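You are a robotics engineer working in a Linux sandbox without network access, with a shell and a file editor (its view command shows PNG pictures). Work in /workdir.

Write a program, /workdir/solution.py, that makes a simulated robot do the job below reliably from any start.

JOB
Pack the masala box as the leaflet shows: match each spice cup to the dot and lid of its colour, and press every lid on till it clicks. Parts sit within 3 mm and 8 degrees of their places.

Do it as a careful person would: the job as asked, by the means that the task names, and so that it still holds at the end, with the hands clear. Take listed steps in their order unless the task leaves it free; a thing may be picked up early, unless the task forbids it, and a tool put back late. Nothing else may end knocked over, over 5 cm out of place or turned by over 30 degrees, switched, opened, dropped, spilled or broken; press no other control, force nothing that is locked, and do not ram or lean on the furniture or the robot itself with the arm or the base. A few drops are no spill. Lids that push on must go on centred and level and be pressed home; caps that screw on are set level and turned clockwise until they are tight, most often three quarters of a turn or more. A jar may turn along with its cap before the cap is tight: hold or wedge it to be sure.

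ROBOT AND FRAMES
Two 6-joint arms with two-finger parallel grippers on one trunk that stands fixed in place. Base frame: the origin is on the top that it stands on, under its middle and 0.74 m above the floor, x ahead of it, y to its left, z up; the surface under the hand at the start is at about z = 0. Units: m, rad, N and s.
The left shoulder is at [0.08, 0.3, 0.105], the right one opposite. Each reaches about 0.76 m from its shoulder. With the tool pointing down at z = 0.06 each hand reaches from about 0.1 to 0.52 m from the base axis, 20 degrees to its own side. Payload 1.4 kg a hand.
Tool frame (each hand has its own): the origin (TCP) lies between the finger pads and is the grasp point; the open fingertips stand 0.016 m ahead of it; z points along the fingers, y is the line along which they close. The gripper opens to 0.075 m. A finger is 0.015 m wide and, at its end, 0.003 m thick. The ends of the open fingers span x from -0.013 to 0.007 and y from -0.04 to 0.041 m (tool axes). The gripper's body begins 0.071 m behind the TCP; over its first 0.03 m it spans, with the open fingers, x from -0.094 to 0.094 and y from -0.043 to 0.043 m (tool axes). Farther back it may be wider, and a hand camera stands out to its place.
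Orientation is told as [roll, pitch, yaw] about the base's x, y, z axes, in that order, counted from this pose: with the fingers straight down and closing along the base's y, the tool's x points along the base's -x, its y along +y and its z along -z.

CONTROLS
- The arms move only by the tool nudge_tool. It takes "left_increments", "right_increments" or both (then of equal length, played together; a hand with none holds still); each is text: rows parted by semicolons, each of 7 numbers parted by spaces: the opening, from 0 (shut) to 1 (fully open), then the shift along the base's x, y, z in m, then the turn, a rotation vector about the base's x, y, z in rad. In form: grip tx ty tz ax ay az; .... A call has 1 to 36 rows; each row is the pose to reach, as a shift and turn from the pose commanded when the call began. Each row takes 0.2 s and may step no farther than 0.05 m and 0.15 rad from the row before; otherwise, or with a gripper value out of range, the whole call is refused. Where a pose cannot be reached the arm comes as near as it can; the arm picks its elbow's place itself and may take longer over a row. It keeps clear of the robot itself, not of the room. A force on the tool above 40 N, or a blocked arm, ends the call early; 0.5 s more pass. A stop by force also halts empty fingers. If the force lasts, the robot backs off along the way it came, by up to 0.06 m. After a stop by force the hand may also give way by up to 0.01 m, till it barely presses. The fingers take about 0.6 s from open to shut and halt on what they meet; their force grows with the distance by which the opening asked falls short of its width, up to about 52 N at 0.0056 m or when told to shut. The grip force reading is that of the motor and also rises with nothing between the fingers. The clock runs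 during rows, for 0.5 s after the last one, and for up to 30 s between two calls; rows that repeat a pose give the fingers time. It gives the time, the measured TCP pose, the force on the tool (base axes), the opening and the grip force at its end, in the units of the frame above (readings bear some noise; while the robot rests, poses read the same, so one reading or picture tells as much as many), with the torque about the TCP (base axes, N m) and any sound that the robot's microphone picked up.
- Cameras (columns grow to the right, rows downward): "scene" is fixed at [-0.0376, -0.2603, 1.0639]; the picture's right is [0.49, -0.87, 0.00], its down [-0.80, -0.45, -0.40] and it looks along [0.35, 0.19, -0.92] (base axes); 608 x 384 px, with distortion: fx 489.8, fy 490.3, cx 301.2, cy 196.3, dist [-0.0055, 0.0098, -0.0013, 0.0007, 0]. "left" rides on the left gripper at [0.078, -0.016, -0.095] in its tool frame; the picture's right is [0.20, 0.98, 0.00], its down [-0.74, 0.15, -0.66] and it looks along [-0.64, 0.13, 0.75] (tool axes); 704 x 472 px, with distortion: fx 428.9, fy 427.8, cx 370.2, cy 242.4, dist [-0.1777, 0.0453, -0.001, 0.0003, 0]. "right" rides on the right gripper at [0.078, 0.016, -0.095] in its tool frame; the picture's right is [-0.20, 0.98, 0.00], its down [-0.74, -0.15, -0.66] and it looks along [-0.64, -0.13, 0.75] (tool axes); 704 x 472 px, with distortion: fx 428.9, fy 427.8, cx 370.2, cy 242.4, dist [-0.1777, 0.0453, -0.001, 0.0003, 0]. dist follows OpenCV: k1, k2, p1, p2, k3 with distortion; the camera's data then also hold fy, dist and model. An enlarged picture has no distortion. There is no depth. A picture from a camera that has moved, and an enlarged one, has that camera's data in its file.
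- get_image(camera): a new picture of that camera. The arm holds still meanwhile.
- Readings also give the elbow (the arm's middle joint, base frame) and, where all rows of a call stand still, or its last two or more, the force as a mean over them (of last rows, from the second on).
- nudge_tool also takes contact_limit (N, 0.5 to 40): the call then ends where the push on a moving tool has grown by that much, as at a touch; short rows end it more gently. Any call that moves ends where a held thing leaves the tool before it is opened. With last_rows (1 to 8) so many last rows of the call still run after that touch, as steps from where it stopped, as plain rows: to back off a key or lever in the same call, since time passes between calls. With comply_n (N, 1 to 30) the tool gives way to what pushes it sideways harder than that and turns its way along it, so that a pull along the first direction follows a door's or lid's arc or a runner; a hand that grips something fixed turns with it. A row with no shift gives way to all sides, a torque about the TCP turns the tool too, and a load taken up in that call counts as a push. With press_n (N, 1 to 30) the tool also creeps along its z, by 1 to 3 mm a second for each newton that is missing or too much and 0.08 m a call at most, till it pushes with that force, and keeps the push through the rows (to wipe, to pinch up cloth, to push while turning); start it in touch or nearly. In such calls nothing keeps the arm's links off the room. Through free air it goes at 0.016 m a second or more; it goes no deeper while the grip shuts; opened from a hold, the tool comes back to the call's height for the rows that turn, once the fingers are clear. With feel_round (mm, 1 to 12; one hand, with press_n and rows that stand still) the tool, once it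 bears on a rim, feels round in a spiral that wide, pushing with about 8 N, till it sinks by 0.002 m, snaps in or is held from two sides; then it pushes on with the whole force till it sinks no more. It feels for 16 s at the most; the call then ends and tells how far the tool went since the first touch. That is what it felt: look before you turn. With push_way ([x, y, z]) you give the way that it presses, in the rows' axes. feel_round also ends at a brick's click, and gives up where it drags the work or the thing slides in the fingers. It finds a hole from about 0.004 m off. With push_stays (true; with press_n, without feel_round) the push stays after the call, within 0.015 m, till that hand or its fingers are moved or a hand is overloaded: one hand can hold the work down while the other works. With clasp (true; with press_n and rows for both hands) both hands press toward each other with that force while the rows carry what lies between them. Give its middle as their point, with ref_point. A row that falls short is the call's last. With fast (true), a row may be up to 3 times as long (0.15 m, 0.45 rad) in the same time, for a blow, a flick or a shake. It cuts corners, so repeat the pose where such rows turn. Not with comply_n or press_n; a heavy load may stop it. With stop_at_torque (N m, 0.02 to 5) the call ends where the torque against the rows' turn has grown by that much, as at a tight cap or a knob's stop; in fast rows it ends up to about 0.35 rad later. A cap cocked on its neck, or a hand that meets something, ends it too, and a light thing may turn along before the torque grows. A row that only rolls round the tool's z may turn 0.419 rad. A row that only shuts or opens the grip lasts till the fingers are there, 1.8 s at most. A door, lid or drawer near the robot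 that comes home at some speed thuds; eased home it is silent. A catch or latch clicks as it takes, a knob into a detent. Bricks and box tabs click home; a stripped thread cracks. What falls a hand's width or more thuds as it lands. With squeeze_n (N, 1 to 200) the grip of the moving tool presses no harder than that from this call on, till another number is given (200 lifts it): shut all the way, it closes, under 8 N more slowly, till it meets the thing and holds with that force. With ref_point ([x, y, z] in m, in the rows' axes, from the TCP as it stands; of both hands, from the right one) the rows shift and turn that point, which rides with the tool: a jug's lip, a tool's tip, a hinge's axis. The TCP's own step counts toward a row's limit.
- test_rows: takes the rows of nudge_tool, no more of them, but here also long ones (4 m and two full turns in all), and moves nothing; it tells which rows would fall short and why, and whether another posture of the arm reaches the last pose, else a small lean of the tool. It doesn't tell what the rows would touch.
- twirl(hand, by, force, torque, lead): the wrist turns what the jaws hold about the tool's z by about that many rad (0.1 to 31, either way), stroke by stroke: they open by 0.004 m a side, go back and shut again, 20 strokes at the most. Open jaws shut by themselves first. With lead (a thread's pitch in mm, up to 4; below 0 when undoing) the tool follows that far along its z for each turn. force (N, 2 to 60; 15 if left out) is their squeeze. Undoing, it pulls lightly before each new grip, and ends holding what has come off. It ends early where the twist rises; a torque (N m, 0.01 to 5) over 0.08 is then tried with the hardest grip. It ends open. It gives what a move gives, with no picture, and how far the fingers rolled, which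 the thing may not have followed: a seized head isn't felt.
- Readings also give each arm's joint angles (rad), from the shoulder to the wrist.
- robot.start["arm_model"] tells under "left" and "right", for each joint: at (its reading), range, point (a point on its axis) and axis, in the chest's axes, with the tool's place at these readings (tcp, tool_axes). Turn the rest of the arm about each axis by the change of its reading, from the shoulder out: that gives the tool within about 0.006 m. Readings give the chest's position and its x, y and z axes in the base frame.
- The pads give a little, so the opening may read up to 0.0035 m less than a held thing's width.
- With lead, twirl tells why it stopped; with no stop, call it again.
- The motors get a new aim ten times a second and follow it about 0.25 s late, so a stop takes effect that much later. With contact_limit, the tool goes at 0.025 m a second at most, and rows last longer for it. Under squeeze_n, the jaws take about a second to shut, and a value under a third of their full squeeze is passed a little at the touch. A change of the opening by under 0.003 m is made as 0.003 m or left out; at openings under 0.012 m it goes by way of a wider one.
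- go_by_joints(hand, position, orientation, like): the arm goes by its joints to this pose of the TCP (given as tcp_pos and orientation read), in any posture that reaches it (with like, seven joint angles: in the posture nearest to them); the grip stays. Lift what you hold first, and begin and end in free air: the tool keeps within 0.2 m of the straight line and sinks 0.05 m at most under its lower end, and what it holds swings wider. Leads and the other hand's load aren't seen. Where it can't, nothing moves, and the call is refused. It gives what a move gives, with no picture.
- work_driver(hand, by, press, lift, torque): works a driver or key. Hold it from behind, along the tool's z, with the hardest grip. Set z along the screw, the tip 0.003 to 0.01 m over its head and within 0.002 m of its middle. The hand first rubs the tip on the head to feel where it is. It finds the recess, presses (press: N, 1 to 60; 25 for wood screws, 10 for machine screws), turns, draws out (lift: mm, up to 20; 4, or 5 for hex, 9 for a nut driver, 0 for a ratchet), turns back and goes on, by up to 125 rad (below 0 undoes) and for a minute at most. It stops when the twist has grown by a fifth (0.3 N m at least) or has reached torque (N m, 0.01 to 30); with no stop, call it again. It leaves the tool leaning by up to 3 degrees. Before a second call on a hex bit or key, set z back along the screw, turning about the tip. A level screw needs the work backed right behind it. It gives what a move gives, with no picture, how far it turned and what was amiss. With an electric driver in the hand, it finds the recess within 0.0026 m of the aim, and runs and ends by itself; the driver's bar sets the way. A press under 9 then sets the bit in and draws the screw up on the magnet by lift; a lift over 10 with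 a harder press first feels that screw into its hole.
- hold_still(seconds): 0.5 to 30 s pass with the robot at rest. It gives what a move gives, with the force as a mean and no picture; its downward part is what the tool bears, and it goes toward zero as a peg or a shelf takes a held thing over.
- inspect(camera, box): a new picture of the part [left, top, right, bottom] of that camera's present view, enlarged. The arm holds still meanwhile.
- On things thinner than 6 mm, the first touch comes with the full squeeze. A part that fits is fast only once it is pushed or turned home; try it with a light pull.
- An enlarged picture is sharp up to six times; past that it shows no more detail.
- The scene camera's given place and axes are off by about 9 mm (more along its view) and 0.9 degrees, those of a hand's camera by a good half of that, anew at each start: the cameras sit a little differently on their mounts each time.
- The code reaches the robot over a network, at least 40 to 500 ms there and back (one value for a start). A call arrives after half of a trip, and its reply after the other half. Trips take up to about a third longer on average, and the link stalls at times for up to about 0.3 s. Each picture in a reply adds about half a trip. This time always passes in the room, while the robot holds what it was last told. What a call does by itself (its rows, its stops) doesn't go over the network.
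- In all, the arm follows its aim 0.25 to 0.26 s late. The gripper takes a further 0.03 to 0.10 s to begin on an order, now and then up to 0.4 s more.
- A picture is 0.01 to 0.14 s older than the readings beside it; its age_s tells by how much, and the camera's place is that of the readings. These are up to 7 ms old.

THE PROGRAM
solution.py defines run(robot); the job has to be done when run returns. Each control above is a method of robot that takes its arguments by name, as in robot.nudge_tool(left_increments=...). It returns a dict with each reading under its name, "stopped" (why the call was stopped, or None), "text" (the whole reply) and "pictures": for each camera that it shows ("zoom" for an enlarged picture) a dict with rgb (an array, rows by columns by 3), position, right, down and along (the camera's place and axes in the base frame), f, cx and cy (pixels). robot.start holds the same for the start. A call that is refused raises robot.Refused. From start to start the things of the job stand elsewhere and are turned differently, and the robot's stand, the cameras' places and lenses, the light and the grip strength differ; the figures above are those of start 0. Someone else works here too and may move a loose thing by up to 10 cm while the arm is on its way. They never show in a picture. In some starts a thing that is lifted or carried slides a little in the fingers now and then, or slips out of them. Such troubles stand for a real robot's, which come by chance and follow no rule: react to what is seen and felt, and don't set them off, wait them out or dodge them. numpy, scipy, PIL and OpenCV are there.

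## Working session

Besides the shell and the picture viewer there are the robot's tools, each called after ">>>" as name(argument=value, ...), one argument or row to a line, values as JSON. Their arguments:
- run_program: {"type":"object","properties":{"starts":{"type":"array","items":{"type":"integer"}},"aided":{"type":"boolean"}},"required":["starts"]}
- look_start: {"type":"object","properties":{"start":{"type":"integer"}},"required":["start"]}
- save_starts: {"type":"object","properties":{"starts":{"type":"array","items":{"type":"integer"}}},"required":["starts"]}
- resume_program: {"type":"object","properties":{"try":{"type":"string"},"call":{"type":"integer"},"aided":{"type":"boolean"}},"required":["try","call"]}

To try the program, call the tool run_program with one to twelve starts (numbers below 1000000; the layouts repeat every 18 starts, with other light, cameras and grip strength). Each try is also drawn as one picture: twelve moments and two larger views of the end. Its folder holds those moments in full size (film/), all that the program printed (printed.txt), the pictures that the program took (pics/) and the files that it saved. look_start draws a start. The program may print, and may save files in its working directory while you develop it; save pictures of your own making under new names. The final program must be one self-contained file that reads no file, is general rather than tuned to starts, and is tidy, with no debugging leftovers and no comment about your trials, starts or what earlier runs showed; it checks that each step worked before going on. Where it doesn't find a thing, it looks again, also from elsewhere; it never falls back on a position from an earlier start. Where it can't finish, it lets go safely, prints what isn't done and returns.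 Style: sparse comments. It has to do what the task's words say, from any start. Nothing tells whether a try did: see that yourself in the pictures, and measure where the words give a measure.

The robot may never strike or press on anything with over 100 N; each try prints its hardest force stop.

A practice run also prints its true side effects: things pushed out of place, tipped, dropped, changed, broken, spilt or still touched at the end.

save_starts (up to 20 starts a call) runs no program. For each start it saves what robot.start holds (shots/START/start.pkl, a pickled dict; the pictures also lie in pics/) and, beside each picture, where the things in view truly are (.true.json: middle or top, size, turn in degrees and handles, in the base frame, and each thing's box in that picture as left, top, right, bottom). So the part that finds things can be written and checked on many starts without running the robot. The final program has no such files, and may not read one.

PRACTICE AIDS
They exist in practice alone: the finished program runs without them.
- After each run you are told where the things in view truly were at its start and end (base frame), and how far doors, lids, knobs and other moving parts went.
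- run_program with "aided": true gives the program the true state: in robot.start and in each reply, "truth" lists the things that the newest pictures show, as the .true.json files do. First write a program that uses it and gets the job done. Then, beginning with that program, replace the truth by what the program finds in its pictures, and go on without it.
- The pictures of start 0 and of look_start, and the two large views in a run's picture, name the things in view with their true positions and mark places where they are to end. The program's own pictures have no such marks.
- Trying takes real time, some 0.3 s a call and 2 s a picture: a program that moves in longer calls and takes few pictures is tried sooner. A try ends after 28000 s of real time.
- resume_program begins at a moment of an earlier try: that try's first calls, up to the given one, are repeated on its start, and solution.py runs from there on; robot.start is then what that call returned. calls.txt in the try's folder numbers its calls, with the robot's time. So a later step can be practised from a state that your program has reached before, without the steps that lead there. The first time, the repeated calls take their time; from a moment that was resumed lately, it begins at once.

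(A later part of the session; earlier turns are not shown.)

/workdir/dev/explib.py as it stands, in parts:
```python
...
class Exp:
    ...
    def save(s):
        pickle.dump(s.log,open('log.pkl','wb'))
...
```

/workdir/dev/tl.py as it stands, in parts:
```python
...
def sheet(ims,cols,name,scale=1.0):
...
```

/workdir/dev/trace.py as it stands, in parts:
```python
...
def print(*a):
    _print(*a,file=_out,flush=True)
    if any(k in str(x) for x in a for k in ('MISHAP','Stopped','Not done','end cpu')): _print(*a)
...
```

>>> run_program(
  starts=[501,502,503,504,505,506,507,508,509,510,511,512],
)

```text
start 501: the program ran to its end; ended at 733 s after 458 calls; force stops 0; side effects: none; picture: runs/043_start501/film.png
truly, at the start (base frame, m): turmeric cup middle [0.482, 0.011, 0.03], turned 138.0 degrees; chilli cup middle [0.332, 0.015, 0.03], turned -93.0 degrees; fennel cup middle [0.475, 0.156, 0.03], turned 154.0 degrees; salt cup middle [0.4, 0.0, 0.03], turned -90.0 degrees; mustard cup middle [0.21, 0.123, 0.027], turned 5.0 degrees; cumin cup middle [0.257, -0.003, 0.03], turned -80.0 degrees; coriander cup middle [0.4, 0.09, 0.03], turned -90.0 degrees; spice cup lid middle [0.265, -0.17, 0.025], turned -90.0 degrees; spice cup lid middle [0.309, 0.111, 0.025], turned 131.0 degrees; spice cup lid middle [0.367, -0.357, 0.025], turned -73.0 degrees; spice cup lid middle [0.227, -0.464, 0.025], turned -29.0 degrees; spice cup lid middle [0.265, -0.26, 0.025], turned -90.0 degrees; spice cup lid middle [0.25, -0.09, 0.025], turned 111.0 degrees; masala box lid middle [0.432, -0.538, 0.042], turned -5.0 degrees; masala box middle [0.43, -0.184, 0.032], turned -90.0 degrees; spice parts board middle [0.38, -0.17, 0.017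], turned -90.0 degrees
truly, at the end (base frame, m): turmeric cup middle [0.431, -0.17, 0.034], turned 121.0 degrees; chilli cup middle [0.431, -0.233, 0.034], turned -41.0 degrees; fennel cup middle [0.486, -0.202, 0.034], turned 14.0 degrees; mustard cup middle [0.432, -0.107, 0.034], turned 92.0 degrees; cumin cup middle [0.377, -0.138, 0.034], turned -140.0 degrees; coriander cup middle [0.377, -0.201, 0.034], turned -112.0 degrees; spice spoon middle [0.431, -0.291, 0.063], turned -90.0 degrees; spice cup lid middle [0.431, -0.17, 0.058], turned -101.0 degrees; spice cup lid middle [0.431, -0.233, 0.058], turned 82.0 degrees; spice cup lid middle [0.486, -0.202, 0.058], turned -50.0 degrees; spice cup lid middle [0.486, -0.138, 0.058], turned -16.0 degrees; spice cup lid middle [0.432, -0.107, 0.058], turned -74.0 degrees; spice cup lid middle [0.377, -0.138, 0.058], turned 173.0 degrees; spice cup lid middle [0.377, -0.201, 0.058], turned 81.0 degrees; masala box lid middle [0.431, -0.17, 0.073], turned 47.0 degrees; spice parts board middle [0.38, -0.17, 0.017], turned -90.0 degrees

start 502: the program ran to its end; ended at 661 s after 478 calls; force stops 0; side effects: none; picture: runs/043_start502/film.png
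truly, at the start (base frame, m): turmeric cup middle [0.495, 0.1, 0.03], turned -90.0 degrees; chilli cup middle [0.41, 0.302, 0.03], turned 26.0 degrees; fennel cup middle [0.549, 0.2, 0.027], turned 63.0 degrees; salt cup middle [0.417, 0.097, 0.03], turned -179.0 degrees; mustard cup middle [0.535, 0.323, 0.03], turned -80.0 degrees; cumin cup middle [0.305, 0.1, 0.03], turned -90.0 degrees; coriander cup middle [0.413, 0.201, 0.03], turned 43.0 degrees; spice spoon middle [0.271, -0.43, 0.059], turned -90.0 degrees; spice cup lid middle [0.246, -0.143, 0.025], turned 114.0 degrees; spice cup lid middle [0.21, 0.158, 0.022], turned 77.0 degrees; spice cup lid middle [0.214, -0.238, 0.024], turned -98.0 degrees; spice cup lid middle [0.215, -0.457, 0.021], turned -160.0 degrees; spice cup lid middle [0.287, 0.264, 0.025], turned -178.0 degrees; spice cup lid middle [0.229, 0.043, 0.025], turned 168.0 degrees; masala box lid middle [0.464, -0.417, 0.041], turned 177.0 degrees; masala box middle [0.43, -0.084, 0.032], turned -90.0 degrees
truly, at the end (base frame, m): turmeric cup middle [0.432, -0.069, 0.034], turned -112.0 degrees; chilli cup middle [0.431, -0.132, 0.034], turned -35.0 degrees; fennel cup middle [0.486, -0.102, 0.034], turned -55.0 degrees; salt cup middle [0.487, -0.039, 0.034], turned -175.0 degrees; mustard cup middle [0.432, -0.007, 0.034], turned -153.0 degrees; cumin cup middle [0.378, -0.038, 0.034], turned -60.0 degrees; coriander cup middle [0.377, -0.101, 0.034], turned 51.0 degrees; spice spoon middle [0.433, -0.191, 0.063], turned -90.0 degrees; spice cup lid middle [0.432, -0.069, 0.058], turned 105.0 degrees; spice cup lid middle [0.431, -0.132, 0.058], turned 29.0 degrees; spice cup lid middle [0.486, -0.102, 0.058], turned 45.0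 degrees; spice cup lid middle [0.487, -0.039, 0.058], turned -173.0 degrees; spice cup lid middle [0.432, -0.007, 0.058], turned -87.0 degrees; spice cup lid middle [0.378, -0.038, 0.058], turned 141.0 degrees; spice cup lid middle [0.377, -0.101, 0.058], turned 137.0 degrees; masala box lid middle [0.431, -0.07, 0.073], turned -135.0 degrees

start 503: the program ran to its end; ended at 652 s after 477 calls; force stops 0; side effects: none; picture: runs/043_start503/film.png
truly, at the start (base frame, m): turmeric cup middle [0.495, 0.1, 0.03], turned -90.0 degrees; chilli cup middle [0.37, 0.315, 0.03], turned -77.0 degrees; fennel cup middle [0.503, 0.201, 0.03], turned 110.0 degrees; salt cup middle [0.412, 0.121, 0.03], turned -173.0 degrees; mustard cup middle [0.419, 0.221, 0.03], turned -82.0 degrees; cumin cup middle [0.305, 0.1, 0.03], turned -90.0 degrees; coriander cup middle [0.328, 0.188, 0.03], turned 7.0 degrees; spice spoon middle [0.271, -0.43, 0.059], turned -90.0 degrees; spice cup lid middle [0.208, 0.003, 0.022], turned 85.0 degrees; spice cup lid middle [0.221, 0.189, 0.025], turned -108.0 degrees; spice cup lid middle [0.395, -0.265, 0.025], turned -162.0 degrees; spice cup lid middle [0.287, -0.256, 0.025], turned 157.0 degrees; spice cup lid middle [0.284, 0.32, 0.025], turned -82.0 degrees; spice cup lid middle [0.269, -0.159, 0.025], turned 53.0 degrees; masala box lid middle [0.448, -0.438, 0.041], turned -5.0 degrees; masala box middle [0.43, -0.084, 0.032], turned -90.0 degrees
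truly, at the end (base frame, m): turmeric cup middle [0.432, -0.07, 0.034], turned -110.0 degrees; chilli cup middle [0.432, -0.133, 0.034], turned -150.0 degrees; fennel cup middle [0.487, -0.101, 0.034], turned -32.0 degrees; salt cup middle [0.486, -0.037, 0.034], turned 101.0 degrees; mustard cup middle [0.432, -0.007, 0.034], turned -140.0 degrees; cumin cup middle [0.377, -0.039, 0.034], turned -57.0 degrees; coriander cup middle [0.377, -0.102, 0.034], turned -22.0 degrees; spice spoon middle [0.431, -0.191, 0.063], turned -89.0 degrees; spice cup lid middle [0.432, -0.07, 0.058], turned 49.0 degrees; spice cup lid middle [0.432, -0.133, 0.058], turned -155.0 degrees; spice cup lid middle [0.487, -0.101, 0.058], turned -142.0 degrees; spice cup lid middle [0.486, -0.037, 0.058], turned -26.0 degrees; spice cup lid middle [0.432, -0.007, 0.058], turned -177.0 degrees; spice cup lid middle [0.377, -0.039, 0.058], turned -136.0 degrees; spice cup lid middle [0.377, -0.102, 0.058], turned 48.0 degrees; masala box lid middle [0.431, -0.07, 0.073], turned 45.0 degrees

start 504: the program ran to its end; ended at 747 s after 498 calls; force stops 0; side effects: none; picture: runs/043_start504/film.png
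truly, at the start (base frame, m): turmeric cup middle [0.495, 0.119, 0.03], turned -111.0 degrees; chilli cup middle [0.354, 0.342, 0.026], turned 5.0 degrees; fennel cup middle [0.303, 0.238, 0.03], turned 50.0 degrees; salt cup middle [0.402, 0.075, 0.03], turned 14.0 degrees; mustard cup middle [0.534, 0.294, 0.03], turned -78.0 degrees; cumin cup middle [0.486, 0.22, 0.03], turned 98.0 degrees; coriander cup middle [0.205, 0.335, 0.025], turned 128.0 degrees; spice spoon middle [0.271, -0.43, 0.059], turned -90.0 degrees; spice cup lid middle [0.265, -0.07, 0.025], turned -90.0 degrees; spice cup lid middle [0.223, 0.141, 0.025], turned -78.0 degrees; spice cup lid middle [0.26, -0.21, 0.025], turned -131.0 degrees; spice cup lid middle [0.214, -0.405, 0.024], turned -172.0 degrees; spice cup lid middle [0.32, 0.093, 0.025], turned -172.0 degrees; spice cup lid middle [0.214, 0.237, 0.024], turned 101.0 degrees; spice cup lid middle [0.265, 0.018, 0.025], turned -90.0 degrees; masala box lid middle [0.428, -0.35, 0.042], turned -90.0 degrees
truly, at the end (base frame, m): turmeric cup middle [0.432, -0.069, 0.034], turned -135.0 degrees; chilli cup middle [0.431, -0.132, 0.034], turned -102.0 degrees; fennel cup middle [0.486, -0.1, 0.034], turned -95.0 degrees; cumin cup middle [0.377, -0.037, 0.034], turned 99.0 degrees; coriander cup middle [0.377, -0.1, 0.034], turned -58.0 degrees; spice spoon middle [0.431, -0.191, 0.063], turned -91.0 degrees; spice cup lid middle [0.432, -0.069, 0.058], turned -107.0 degrees; spice cup lid middle [0.431, -0.132, 0.058], turned -123.0 degrees; spice cup lid middle [0.486, -0.1, 0.058], turned -131.0 degrees; spice cup lid middle [0.486, -0.037, 0.058], turned -19.0 degrees; spice cup lid middle [0.432, -0.006, 0.058], turned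 172.0 degrees; spice cup lid middle [0.377, -0.037, 0.058], turned -65.0 degrees; spice cup lid middle [0.377, -0.1, 0.058], turned -116.0 degrees; masala box lid middle [0.431, -0.07, 0.073], turned -49.0 degrees; spice parts board middle [0.38, -0.07, 0.017], turned -90.0 degrees

start 505: the program ran to its end; ended at 592 s after 454 calls; force stops 0; side effects: none; picture: runs/043_start505/film.png
truly, at the start (base frame, m): turmeric cup middle [0.495, 0.0, 0.03], turned -90.0 degrees; chilli cup middle [0.4, 0.221, 0.03], turned 170.0 degrees; fennel cup middle [0.495, 0.09, 0.03], turned -90.0 degrees; salt cup middle [0.42, 0.007, 0.03], turned 30.0 degrees; mustard cup middle [0.539, 0.228, 0.03], turned 103.0 degrees; cumin cup middle [0.305, 0.0, 0.03], turned -90.0 degrees; coriander cup middle [0.405, 0.138, 0.03], turned 67.0 degrees; spice spoon middle [0.271, -0.53, 0.059], turned -90.0 degrees; spice cup lid middle [0.215, 0.001, 0.024], turned 61.0 degrees; spice cup lid middle [0.29, 0.09, 0.025], turned -90.0 degrees; spice cup lid middle [0.243, -0.346, 0.025], turned 180.0 degrees; spice cup lid middle [0.267, -0.465, 0.025], turned -90.0 degrees; spice cup lid middle [0.265, -0.26, 0.025], turned -90.0 degrees; spice cup lid middle [0.244, 0.185, 0.025], turned 57.0 degrees; spice cup lid middle [0.277, -0.114, 0.025], turned 31.0 degrees; masala box lid middle [0.428, -0.45, 0.042], turned -90.0 degrees
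truly, at the end (base frame, m): turmeric cup middle [0.431, -0.169, 0.034], turned -108.0 degrees; chilli cup middle [0.431, -0.232, 0.034], turned 112.0 degrees; fennel cup middle [0.486, -0.2, 0.034], turned -140.0 degrees; salt cup middle [0.486, -0.138, 0.034], turned 31.0 degrees; mustard cup middle [0.431, -0.106, 0.034], turned 34.0 degrees; spice spoon middle [0.431, -0.29, 0.063], turned -89.0 degrees; spice cup lid middle [0.431, -0.169, 0.058], turned 18.0 degrees; spice cup lid middle [0.486, -0.2, 0.058], turned -144.0 degrees; spice cup lid middle [0.486, -0.138, 0.058], turned -73.0 degrees; spice cup lid middle [0.431, -0.106, 0.058], turned -75.0 degrees; spice cup lid middle [0.377, -0.201, 0.058], turned 9.0 degrees; masala box lid middle [0.431, -0.17, 0.073], turned -49.0 degrees; spice parts board middle [0.38, -0.17, 0.017], turned -90.0 degrees; masala box middle [0.431, -0.184, 0.032], turned -90.0 degrees

start 506: the program ran to its end; ended at 736 s after 489 calls; force stops 0; side effects: none; picture: runs/043_start506/film.png
truly, at the start (base frame, m): turmeric cup middle [0.45, 0.129, 0.03], turned 11.0 degrees; chilli cup middle [0.341, 0.393, 0.026], turned -153.0 degrees; fennel cup middle [0.433, 0.219, 0.03], turned 79.0 degrees; salt cup middle [0.363, 0.138, 0.03], turned 89.0 degrees; mustard cup middle [0.472, 0.302, 0.03], turned -134.0 degrees; cumin cup middle [0.16, 0.241, 0.027], turned 4.0 degrees; coriander cup middle [0.252, 0.258, 0.03], turned 169.0 degrees; spice spoon middle [0.221, -0.38, 0.059], turned -90.0 degrees; spice cup lid middle [0.186, -0.013, 0.025], turned -11.0 degrees; spice cup lid middle [0.172, 0.161, 0.025], turned 176.0 degrees; spice cup lid middle [0.157, -0.21, 0.021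], turned -143.0 degrees; spice cup lid middle [0.19, -0.312, 0.025], turned -2.0 degrees; spice cup lid middle [0.215, -0.11, 0.025], turned -90.0 degrees; spice cup lid middle [0.187, 0.366, 0.024], turned -42.0 degrees; spice cup lid middle [0.215, 0.068, 0.025], turned -90.0 degrees; masala box lid middle [0.378, -0.3, 0.042], turned -90.0 degrees
truly, at the end (base frame, m): turmeric cup middle [0.382, -0.021, 0.034], turned -31.0 degrees; chilli cup middle [0.381, -0.083, 0.034], turned 94.0 degrees; fennel cup middle [0.436, -0.053, 0.034], turned 81.0 degrees; salt cup middle [0.437, 0.011, 0.034], turned 82.0 degrees; mustard cup middle [0.382, 0.042, 0.034], turned 152.0 degrees; coriander cup middle [0.327, -0.052, 0.034], turned 177.0 degrees; spice spoon middle [0.383, -0.142, 0.063], turned -91.0 degrees; spice cup lid middle [0.382, -0.021, 0.058], turned 12.0 degrees; spice cup lid middle [0.381, -0.083, 0.058], turned 134.0 degrees; spice cup lid middle [0.436, -0.053, 0.058], turned 1.0 degrees; spice cup lid middle [0.437, 0.011, 0.058], turned 38.0 degrees; spice cup lid middle [0.382, 0.042, 0.058], turned -60.0 degrees; spice cup lid middle [0.327, 0.011, 0.058], turned -74.0 degrees; spice cup lid middle [0.327, -0.052, 0.058], turned -88.0 degrees; masala box lid middle [0.381, -0.02, 0.073], turned -67.0 degrees; ghee pot middle [0.155, -0.875, 0.021], turned -90.0 degrees

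start 507: the program ran to its end; ended at 609 s after 434 calls; force stops 0; side effects: none; picture: runs/043_start507/film.png
truly, at the start (base frame, m): turmeric cup middle [0.495, 0.15, 0.03], turned -90.0 degrees; chilli cup middle [0.204, 0.387, 0.025], turned 92.0 degrees; fennel cup middle [0.549, 0.316, 0.027], turned -167.0 degrees; salt cup middle [0.4, 0.15, 0.03], turned -90.0 degrees; mustard cup middle [0.285, 0.379, 0.03], turned -77.0 degrees; cumin cup middle [0.408, 0.375, 0.03], turned -87.0 degrees; coriander cup middle [0.4, 0.24, 0.03], turned -90.0 degrees; spice cup lid middle [0.265, -0.02, 0.025], turned -90.0 degrees; spice cup lid middle [0.206, 0.181, 0.021], turned 60.0 degrees; spice cup lid middle [0.244, -0.258, 0.025], turned 78.0 degrees; spice cup lid middle [0.21, -0.39, 0.022], turned -18.0 degrees; spice cup lid middle [0.374, -0.208, 0.025], turned -79.0 degrees; spice cup lid middle [0.305, 0.236, 0.025], turned -95.0 degrees; spice cup lid middle [0.207, 0.089, 0.021], turned -10.0 degrees; masala box lid middle [0.409, -0.399, 0.042], turned 94.0 degrees; masala box middle [0.43, -0.034, 0.032], turned -90.0 degrees
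truly, at the end (base frame, m): turmeric cup middle [0.432, -0.02, 0.034], turned -113.0 degrees; chilli cup middle [0.432, -0.082, 0.034], turned -104.0 degrees; fennel cup middle [0.487, -0.051, 0.034], turned 75.0 degrees; salt cup middle [0.487, 0.012, 0.034], turned -86.0 degrees; mustard cup middle [0.433, 0.044, 0.034], turned -162.0 degrees; cumin cup middle [0.377, 0.011, 0.034], turned -102.0 degrees; coriander cup middle [0.377, -0.05, 0.034], turned -78.0 degrees; spice spoon middle [0.432, -0.14, 0.063], turned -89.0 degrees; spice cup lid middle [0.432, -0.02, 0.058], turned -102.0 degrees; spice cup lid middle [0.432, -0.082, 0.058], turned 18.0 degrees; spice cup lid middle [0.487, -0.051, 0.058], turned 116.0 degrees; spice cup lid middle [0.487, 0.012, 0.058], turned 145.0 degrees; spice cup lid middle [0.433, 0.044, 0.058], turned -53.0 degrees; spice cup lid middle [0.377, 0.011, 0.058], turned -122.0 degrees; spice cup lid middle [0.377, -0.05, 0.058], turned -39.0 degrees; masala box lid middle [0.432, -0.019, 0.073], turned 147.0 degrees

start 508: the program ran to its end; ended at 706 s after 518 calls; force stops 0; side effects: none; picture: runs/043_start508/film.png
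truly, at the start (base frame, m): turmeric cup middle [0.479, 0.091, 0.03], turned -170.0 degrees; chilli cup middle [0.421, 0.327, 0.03], turned -94.0 degrees; fennel cup middle [0.495, 0.19, 0.03], turned -90.0 degrees; salt cup middle [0.4, 0.1, 0.03], turned -90.0 degrees; mustard cup middle [0.528, 0.259, 0.03], turned 8.0 degrees; cumin cup middle [0.298, 0.157, 0.03], turned 89.0 degrees; spice spoon middle [0.271, -0.43, 0.059], turned -90.0 degrees; spice cup lid middle [0.401, 0.19, 0.025], turned -44.0 degrees; spice cup lid middle [0.214, -0.241, 0.023], turned -160.0 degrees; spice cup lid middle [0.262, -0.373, 0.025], turned 5.0 degrees; spice cup lid middle [0.265, -0.16, 0.025], turned -90.0 degrees; spice cup lid middle [0.273, 0.336, 0.024], turned -58.0 degrees; spice cup lid middle [0.206, 0.239, 0.021], turned 20.0 degrees; masala box lid middle [0.463, -0.449, 0.04], turned -162.0 degrees; masala box middle [0.43, -0.084, 0.032], turned -90.0 degrees; spice parts board middle [0.38, -0.07, 0.017], turned -90.0 degrees
truly, at the end (base frame, m): spice cup lid middle [0.431, -0.132, 0.058], turned -110.0 degrees; spice cup lid middle [0.487, -0.101, 0.058], turned -11.0 degrees; spice cup lid middle [0.432, -0.006, 0.058], turned -87.0 degrees; spice cup lid middle [0.377, -0.1, 0.058], turned -70.0 degrees; masala box lid middle [0.431, -0.069, 0.073], turned -109.0 degrees; spice parts board middle [0.38, -0.07, 0.017], turned -90.0 degrees

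start 509: the program ran to its end; ended at 644 s after 452 calls; force stops 0; side effects: none; picture: runs/043_start509/film.png
truly, at the start (base frame, m): turmeric cup middle [0.495, 0.05, 0.03], turned -90.0 degrees; chilli cup middle [0.433, 0.257, 0.03], turned -50.0 degrees; fennel cup middle [0.204, 0.113, 0.025], turned -141.0 degrees; salt cup middle [0.413, 0.056, 0.03], turned 115.0 degrees; mustard cup middle [0.538, 0.256, 0.03], turned 5.0 degrees; cumin cup middle [0.319, 0.122, 0.03], turned 107.0 degrees; coriander cup middle [0.4, 0.14, 0.03], turned -90.0 degrees; spice spoon middle [0.271, -0.48, 0.059], turned -90.0 degrees; spice cup lid middle [0.265, -0.12, 0.025], turned -90.0 degrees; spice cup lid middle [0.503, 0.16, 0.025], turned -16.0 degrees; spice cup lid middle [0.265, -0.3, 0.025], turned -90.0 degrees; spice cup lid middle [0.21, -0.521, 0.019], turned 91.0 degrees; spice cup lid middle [0.265, -0.21, 0.025], turned -90.0 degrees; spice cup lid middle [0.247, 0.208, 0.025], turned -89.0 degrees; spice cup lid middle [0.278, -0.011, 0.025], turned 100.0 degrees; masala box lid middle [0.428, -0.4, 0.042], turned -90.0 degrees
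truly, at the end (base frame, m): turmeric cup middle [0.431, -0.119, 0.034], turned -104.0 degrees; chilli cup middle [0.431, -0.182, 0.034], turned -116.0 degrees; fennel cup middle [0.485, -0.151, 0.034], turned 161.0 degrees; salt cup middle [0.486, -0.088, 0.034], turned 116.0 degrees; mustard cup middle [0.432, -0.056, 0.034], turned -64.0 degrees; cumin cup middle [0.377, -0.089, 0.034], turned 42.0 degrees; coriander cup middle [0.377, -0.151, 0.034], turned -117.0 degrees; spice spoon middle [0.431, -0.241, 0.063], turned -90.0 degrees; spice cup lid middle [0.431, -0.119, 0.058], turned -108.0 degrees; spice cup lid middle [0.431, -0.182, 0.058], turned -66.0 degrees; spice cup lid middle [0.485, -0.151, 0.058], turned -59.0 degrees; spice cup lid middle [0.486, -0.088, 0.058], turned 173.0 degrees; spice cup lid middle [0.432, -0.056, 0.058], turned -80.0 degrees; spice cup lid middle [0.377, -0.089, 0.058], turned -132.0 degrees; spice cup lid middle [0.377, -0.151, 0.058], turned 71.0 degrees; masala box lid middle [0.431, -0.12, 0.073], turned -46.0 degrees

start 510: the program ran to its end; ended at 668 s after 457 calls; force stops 0; side effects: none; picture: runs/043_start510/film.png
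truly, at the start (base frame, m): turmeric cup middle [0.445, 0.05, 0.03], turned -90.0 degrees; chilli cup middle [0.35, 0.23, 0.03], turned -90.0 degrees; fennel cup middle [0.445, 0.14, 0.03], turned -90.0 degrees; salt cup middle [0.35, 0.05, 0.03], turned -90.0 degrees; mustard cup middle [0.456, 0.275, 0.03], turned -141.0 degrees; cumin cup middle [0.255, 0.05, 0.03], turned -90.0 degrees; coriander cup middle [0.377, 0.157, 0.03], turned 97.0 degrees; spice spoon middle [0.221, -0.48, 0.059], turned -90.0 degrees; spice cup lid middle [0.215, -0.12, 0.025], turned -90.0 degrees; spice cup lid middle [0.217, 0.135, 0.025], turned 106.0 degrees; spice cup lid middle [0.215, -0.3, 0.025], turned -90.0 degrees; spice cup lid middle [0.222, -0.384, 0.025], turned 8.0 degrees; spice cup lid middle [0.217, -0.199, 0.025], turned 77.0 degrees; spice cup lid middle [0.242, 0.272, 0.025], turned 124.0 degrees; spice cup lid middle [0.159, -0.014, 0.022], turned -32.0 degrees; masala box lid middle [0.378, -0.4, 0.042], turned -90.0 degrees
truly, at the end (base frame, m): turmeric cup middle [0.381, -0.121, 0.034], turned -110.0 degrees; chilli cup middle [0.381, -0.183, 0.034], turned -146.0 degrees; fennel cup middle [0.436, -0.151, 0.034], turned 117.0 degrees; salt cup middle [0.435, -0.088, 0.034], turned -103.0 degrees; mustard cup middle [0.382, -0.057, 0.034], turned 162.0 degrees; cumin cup middle [0.327, -0.089, 0.034], turned -44.0 degrees; coriander cup middle [0.327, -0.152, 0.034], turned 72.0 degrees; spice spoon middle [0.381, -0.241, 0.063], turned -89.0 degrees; spice cup lid middle [0.381, -0.121, 0.058], turned -108.0 degrees; spice cup lid middle [0.381, -0.183, 0.058], turned 56.0 degrees; spice cup lid middle [0.436, -0.151, 0.058], turned -40.0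 degrees; spice cup lid middle [0.435, -0.088, 0.058], turned 23.0 degrees; spice cup lid middle [0.382, -0.057, 0.058], turned 105.0 degrees; spice cup lid middle [0.327, -0.089, 0.058], turned 51.0 degrees; spice cup lid middle [0.327, -0.152, 0.058], turned -48.0 degrees; masala box lid middle [0.381, -0.12, 0.073], turned -44.0 degrees

start 511: the program ran to its end; ended at 781 s after 386 calls; force stops 0; side effects: none; picture: runs/043_start511/film.png
truly, at the start (base frame, m): turmeric cup middle [0.495, 0.0, 0.03], turned -90.0 degrees; chilli cup middle [0.356, 0.226, 0.03], turned -2.0 degrees; fennel cup middle [0.52, 0.136, 0.03], turned 75.0 degrees; salt cup middle [0.412, -0.01, 0.03], turned -163.0 degrees; mustard cup middle [0.533, 0.246, 0.025], turned 22.0 degrees; cumin cup middle [0.224, 0.064, 0.03], turned 1.0 degrees; coriander cup middle [0.207, 0.192, 0.026], turned 95.0 degrees; spice cup lid middle [0.207, -0.162, 0.021], turned -47.0 degrees; spice cup lid middle [0.304, 0.124, 0.025], turned 171.0 degrees; spice cup lid middle [0.231, -0.407, 0.025], turned 28.0 degrees; spice cup lid middle [0.215, -0.269, 0.024], turned -64.0 degrees; spice cup lid middle [0.411, 0.095, 0.025], turned 22.0 degrees; spice cup lid middle [0.209, -0.021, 0.022], turned 16.0 degrees; masala box lid middle [0.456, -0.546, 0.04], turned 24.0 degrees; masala box middle [0.43, -0.184, 0.032], turned -90.0 degrees; spice parts board middle [0.38, -0.17, 0.017], turned -90.0 degrees
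truly, at the end (base frame, m): turmeric cup middle [0.431, -0.17, 0.034], turned -101.0 degrees; chilli cup middle [0.43, -0.233, 0.034], turned -20.0 degrees; fennel cup middle [0.485, -0.201, 0.034], turned -24.0 degrees; salt cup middle [0.485, -0.138, 0.034], turned -161.0 degrees; mustard cup middle [0.592, 0.187, 0.026], turned 92.0 degrees; cumin cup middle [0.376, -0.139, 0.034], turned -78.0 degrees; coriander cup middle [0.376, -0.202, 0.034], turned -4.0 degrees; spice spoon middle [0.271, -0.53, 0.059], turned -90.0 degrees; spice cup lid middle [0.207, -0.162, 0.021], turned -47.0 degrees; spice cup lid middle [0.304, 0.124, 0.025], turned 171.0 degrees; spice cup lid middle [0.231, -0.407, 0.025], turned 28.0 degrees; spice cup lid middle [0.207, -0.496, 0.021], turned -98.0 degrees; spice cup lid middle [0.215, -0.269, 0.024], turned -64.0 degrees; spice cup lid middle [0.208, -0.021, 0.022], turned 16.0 degrees; masala box lid middle [0.456, -0.546, 0.04], turned 24.0 degrees; spice parts board middle [0.38, -0.17, 0.017], turned -90.0 degrees
Not done: the black cup, the yellow lid, the red lid, the green lid, the white lid, the black lid, the blue lid, the orange lid, the glass lid, the spoon. Stopped because of the black cup: it is nowhere to be seen.

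start 512: the program ran to its end; ended at 602 s after 445 calls; force stops 0; side effects: none; picture: runs/043_start512/film.png
truly, at the start (base frame, m): turmeric cup middle [0.495, 0.4, 0.03], turned -90.0 degrees; chilli cup middle [0.4, 0.58, 0.03], turned -90.0 degrees; fennel cup middle [0.495, 0.49, 0.03], turned -90.0 degrees; salt cup middle [0.4, 0.4, 0.03], turned -90.0 degrees; mustard cup middle [0.495, 0.58, 0.03], turned -90.0 degrees; cumin cup middle [0.203, 0.509, 0.025], turned 76.0 degrees; coriander cup middle [0.407, 0.51, 0.03], turned 5.0 degrees; spice spoon middle [0.271, -0.13, 0.059], turned -90.0 degrees; spice cup lid middle [0.249, 0.291, 0.025], turned 49.0 degrees; spice cup lid middle [0.313, 0.478, 0.025], turned -172.0 degrees; spice cup lid middle [0.265, 0.05, 0.025], turned -90.0 degrees; spice cup lid middle [0.228, -0.029, 0.025], turned 1.0 degrees; spice cup lid middle [0.273, 0.151, 0.025], turned 83.0 degrees; spice cup lid middle [0.313, 0.588, 0.025], turned -98.0 degrees; spice cup lid middle [0.207, 0.398, 0.021], turned 80.0 degrees; masala box lid middle [0.448, -0.119, 0.042], turned 6.0 degrees
truly, at the end (base frame, m): turmeric cup middle [0.434, 0.229, 0.034], turned -112.0 degrees; chilli cup middle [0.434, 0.166, 0.034], turned 130.0 degrees; fennel cup middle [0.488, 0.197, 0.034], turned -125.0 degrees; salt cup middle [0.488, 0.26, 0.034], turned -60.0 degrees; mustard cup middle [0.434, 0.292, 0.034], turned 166.0 degrees; cumin cup middle [0.379, 0.26, 0.034], turned 47.0 degrees; spice spoon middle [0.433, 0.108, 0.063], turned -91.0 degrees; spice cup lid middle [0.434, 0.229, 0.058], turned 23.0 degrees; spice cup lid middle [0.434, 0.166, 0.058], turned 132.0 degrees; spice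 cup lid middle [0.488, 0.197, 0.058], turned -16.0 degrees; spice cup lid middle [0.488, 0.26, 0.058], turned 59.0 degrees; spice cup lid middle [0.434, 0.292, 0.058], turned 125.0 degrees; spice cup lid middle [0.379, 0.26, 0.058], turned -152.0 degrees; spice cup lid middle [0.379, 0.197, 0.058], turned 70.0 degrees; masala box lid middle [0.433, 0.229, 0.073], turned 43.0 degrees; ghee pot middle [0.205, -0.625, 0.021], turned -90.0 degrees
```

```bash
cd /workdir; cat runs/043_start511/printed.txt; cut -c1-150 runs/043_start511/calls.txt | sed -n '150,300p'
```

```text
Not done: the black cup, the yellow lid, the red lid, the green lid, the white lid, the black lid, the blue lid, the orange lid, the glass lid, the spoon. Stopped because of the black cup: it is nowhere to be seen.
150 270.8 s nudge_tool
151 272.7 s nudge_tool
152 274.0 s nudge_tool
153 274.3 s get_image
154 277.0 s nudge_tool
155 277.2 s get_image
156 279.3 s nudge_tool
157 279.5 s get_image
158 281.5 s nudge_tool
159 282.4 s nudge_tool
160 283.4 s nudge_tool
161 284.3 s nudge_tool
162 285.3 s nudge_tool
163 286.8 s nudge_tool
164 288.1 s nudge_tool
165 289.4 s nudge_tool
166 290.8 s nudge_tool
167 291.0 s get_image
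168 293.1 s nudge_tool
169 296.7 s nudge_tool
170 301.1 s nudge_tool
171 301.3 s get_image
172 302.3 s test_rows
173 303.7 s nudge_tool
174 305.2 s nudge_tool
175 306.2 s nudge_tool
176 307.1 s nudge_tool
177 308.1 s nudge_tool
178 310.2 s nudge_tool
179 311.5 s nudge_tool
180 311.7 s get_image
181 314.2 s nudge_tool
182 315.6 s nudge_tool
183 319.5 s nudge_tool
184 322.2 s nudge_tool
185 322.5 s get_image
186 327.2 s nudge_tool
187 330.0 s nudge_tool
188 330.2 s get_image
189 334.6 s nudge_tool
190 337.3 s nudge_tool
191 337.5 s get_image
192 340.5 s nudge_tool
193 343.6 s nudge_tool
194 343.9 s get_image
195 348.1 s nudge_tool
196 350.9 s nudge_tool
197 351.1 s get_image
198 354.0 s nudge_tool
199 358.0 s nudge_tool
200 358.2 s get_image
201 363.4 s nudge_tool
202 366.1 s nudge_tool
203 366.3 s get_image
204 369.3 s nudge_tool
205 372.7 s nudge_tool
206 372.9 s get_image
207 377.5 s nudge_tool
208 380.2 s nudge_tool
209 380.4 s get_image
210 383.4 s nudge_tool
211 387.8 s nudge_tool
212 388.9 s nudge_tool
213 389.2 s get_image
214 396.1 s nudge_tool
215 397.5 s nudge_tool
216 400.3 s nudge_tool
217 400.5 s get_image
218 402.7 s nudge_tool
219 402.9 s get_image
220 407.5 s nudge_tool
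221 411.8 s nudge_tool
222 413.0 s nudge_tool
223 413.2 s get_image
224 420.0 s nudge_tool
225 421.3 s nudge_tool
226 425.5 s nudge_tool
227 425.7 s get_image
228 431.4 s nudge_tool
229 434.8 s nudge_tool
230 435.0 s get_image
231 439.9 s nudge_tool
232 442.6 s nudge_tool
233 442.8 s get_image
234 445.4 s nudge_tool
235 445.6 s get_image
236 451.9 s nudge_tool
237 452.2 s get_image
238 454.3 s nudge_tool
239 454.5 s get_image
240 457.9 s nudge_tool
241 458.1 s get_image
242 461.1 s nudge_tool
243 465.5 s nudge_tool
244 466.4 s nudge_tool
245 466.6 s get_image
246 473.1 s nudge_tool
247 474.0 s nudge_tool
248 476.8 s nudge_tool
249 477.0 s get_image
250 481.7 s nudge_tool
251 483.0 s nudge_tool
252 483.2 s get_image
253 488.3 s nudge_tool
254 491.7 s nudge_tool
255 491.9 s get_image
256 496.6 s nudge_tool
257 501.0 s nudge_tool
258 501.3 s get_image
259 503.8 s test_rows
260 505.1 s nudge_tool
261 506.6 s nudge_tool
262 507.6 s nudge_tool
263 508.5 s nudge_tool
264 509.4 s nudge_tool
265 511.3 s nudge_tool
266 512.6 s nudge_tool
267 512.9 s get_image
268 517.1 s nudge_tool
269 517.3 s get_image
270 518.6 s nudge_tool
271 518.8 s get_image
272 520.8 s nudge_tool
273 521.8 s nudge_tool
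274 522.7 s nudge_tool
275 523.6 s nudge_tool
276 525.1 s nudge_tool
277 526.5 s nudge_tool
278 527.8 s nudge_tool
279 529.1 s nudge_tool
280 529.3 s get_image
281 531.4 s nudge_tool
282 535.8 s nudge_tool
283 538.0 s nudge_tool
284 538.2 s get_image
285 539.5 s test_rows
286 540.9 s nudge_tool
287 542.2 s nudge_tool
288 543.1 s nudge_tool
289 544.2 s nudge_tool
290 545.2 s nudge_tool
291 547.1 s nudge_tool
292 548.4 s nudge_tool
293 548.7 s get_image
294 553.4 s nudge_tool
295 555.1 s nudge_tool
296 555.3 s get_image
297 557.0 s nudge_tool
298 557.3 s get_image
299 559.3 s nudge_tool
300 560.2 s nudge_tool
```

View /workdir/runs/043_start511/film.png

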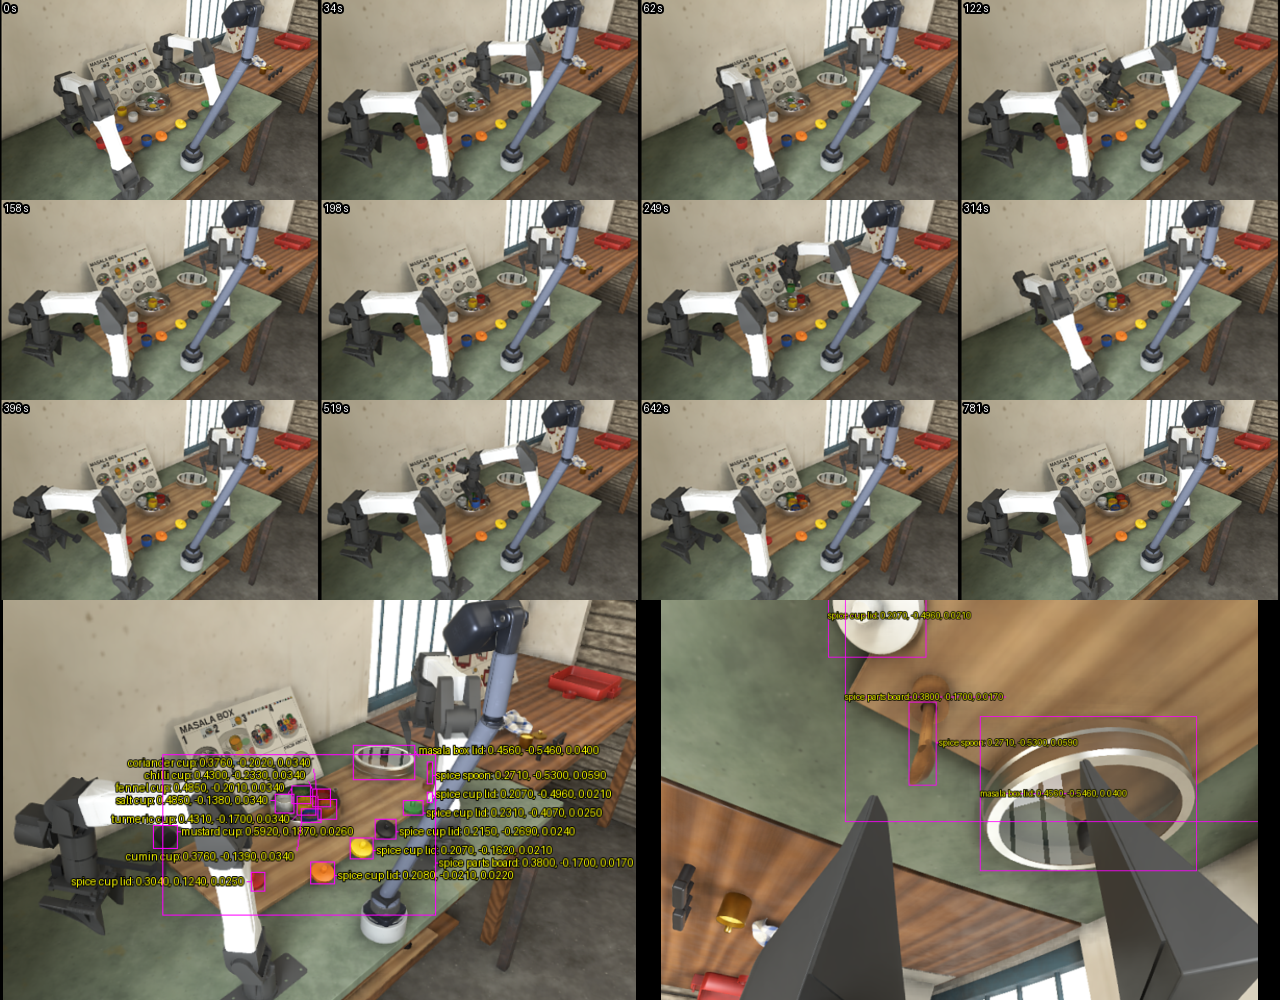

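View /workdir/runs/043_start508/film.png

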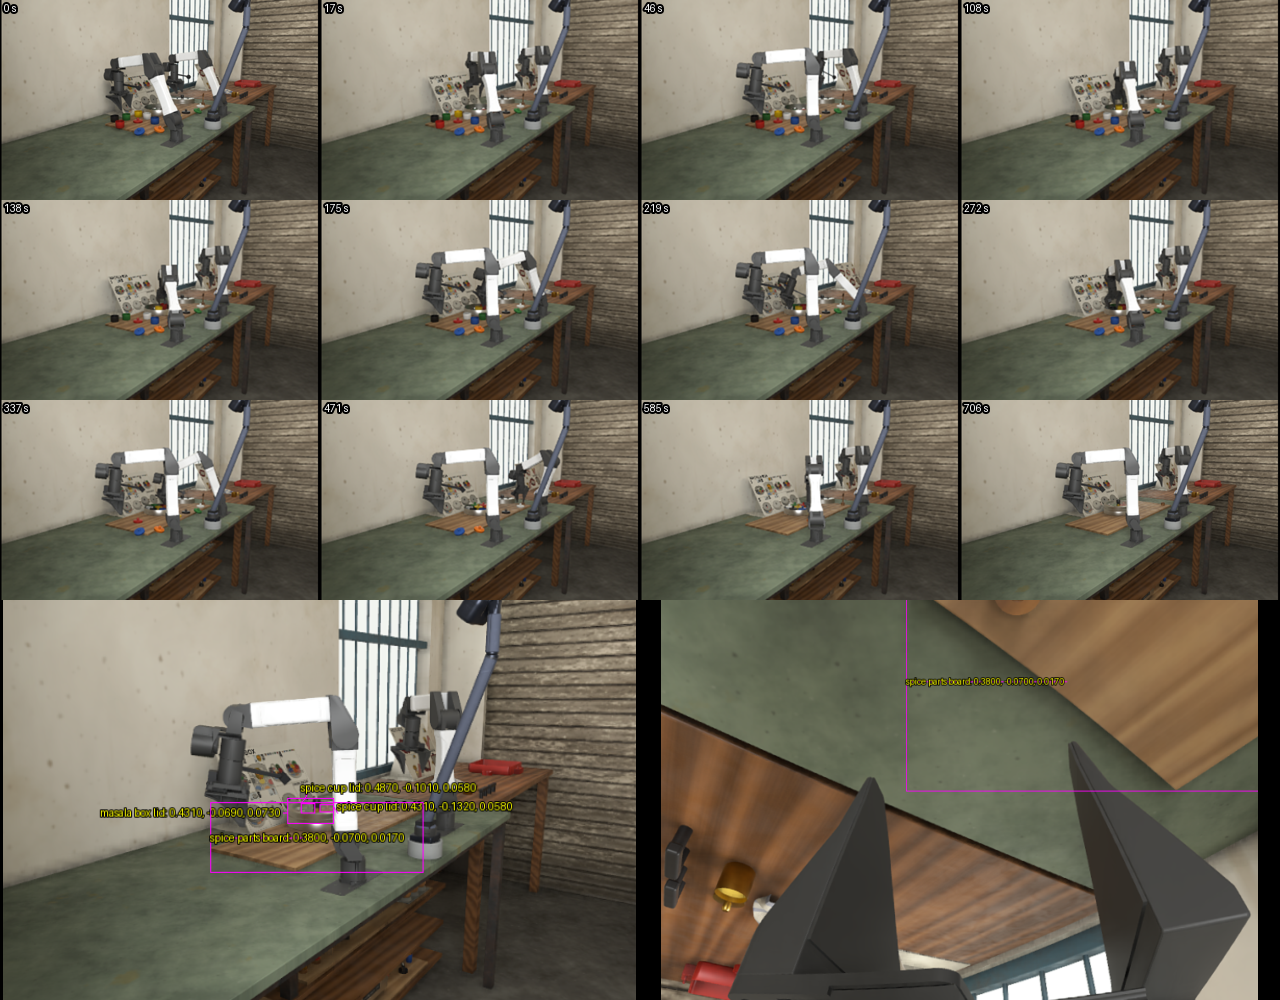

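```bash
cd /workdir && ls runs/043_start511/pics | grep png | tr '\n' ' '; python - <<'E'
from PIL import Image, ImageDraw
import glob,os
fs=sorted(glob.glob('runs/043_start511/pics/*.png'))
print(len(fs))
fs8=sorted(glob.glob('runs/043_start508/pics/*.png'))
sel=[f for f in fs if 195<=int(os.path.basename(f)[:3])<=262][:14]
sel+= [fs8[-1], fs8[-5]]
S=Image.new('RGB',(4*440,4*295))
for i,f in enumerate(sel):
    m=Image.open(f).convert('RGB').resize((440,295)); ImageDraw.Draw(m).text((4,4),f[9:17]+os.path.basename(f),fill='yellow'); S.paste(m,((i%4)*440,(i//4)*295))
S.save('tmp/sheet.png')
E
```

```text
000_left.png 000_right.png 000_scene.png 004_left.png 006_left.png 008_left.png 012_right.png 015_right.png 017_right.png 021_right.png 025_right.png 027_right.png 030_right.png 034_left.png 036_left.png 038_left.png 041_left.png 047_right.png 055_right.png 058_right.png 060_right.png 068_right.png 073_left.png 081_left.png 084_left.png 086_left.png 093_right.png 103_right.png 106_right.png 108_right.png 119_right.png 124_left.png 134_left.png 136_left.png 138_left.png 145_right.png 155_right.png 158_right.png 160_right.png 167_right.png 171_right.png 179_right.png 181_right.png 184_right.png 194_right.png 199_left.png 208_left.png 214_right.png 217_left.png 221_right.png 224_left.png 227_right.png 231_left.png 234_right.png 237_left.png 241_right.png 245_left.png 250_right.png 252_right.png 256_left.png 261_right.png 264_left.png 268_right.png 270_right.png 272_right.png 274_right.png 276_right.png 281_left.png 285_right.png 288_right.png 292_left.png 295_right.png 304_right.png 306_right.png 309_right.png 318_right.png 322_right.png 332_right.png 335_right.png 337_right.png 344_right.png 348_left.png 352_right.png 355_left.png 358_right.png 361_left.png 365_right.png 368_left.png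 371_right.png 375_left.png 380_right.png 382_right.png 384_right.png 387_left.png 390_right.png 392_right.png 395_right.png 398_left.png 401_right.png 404_left.png 409_right.png 412_right.png 415_right.png 417_right.png 421_right.png 425_left.png 428_right.png 430_right.png 108
```

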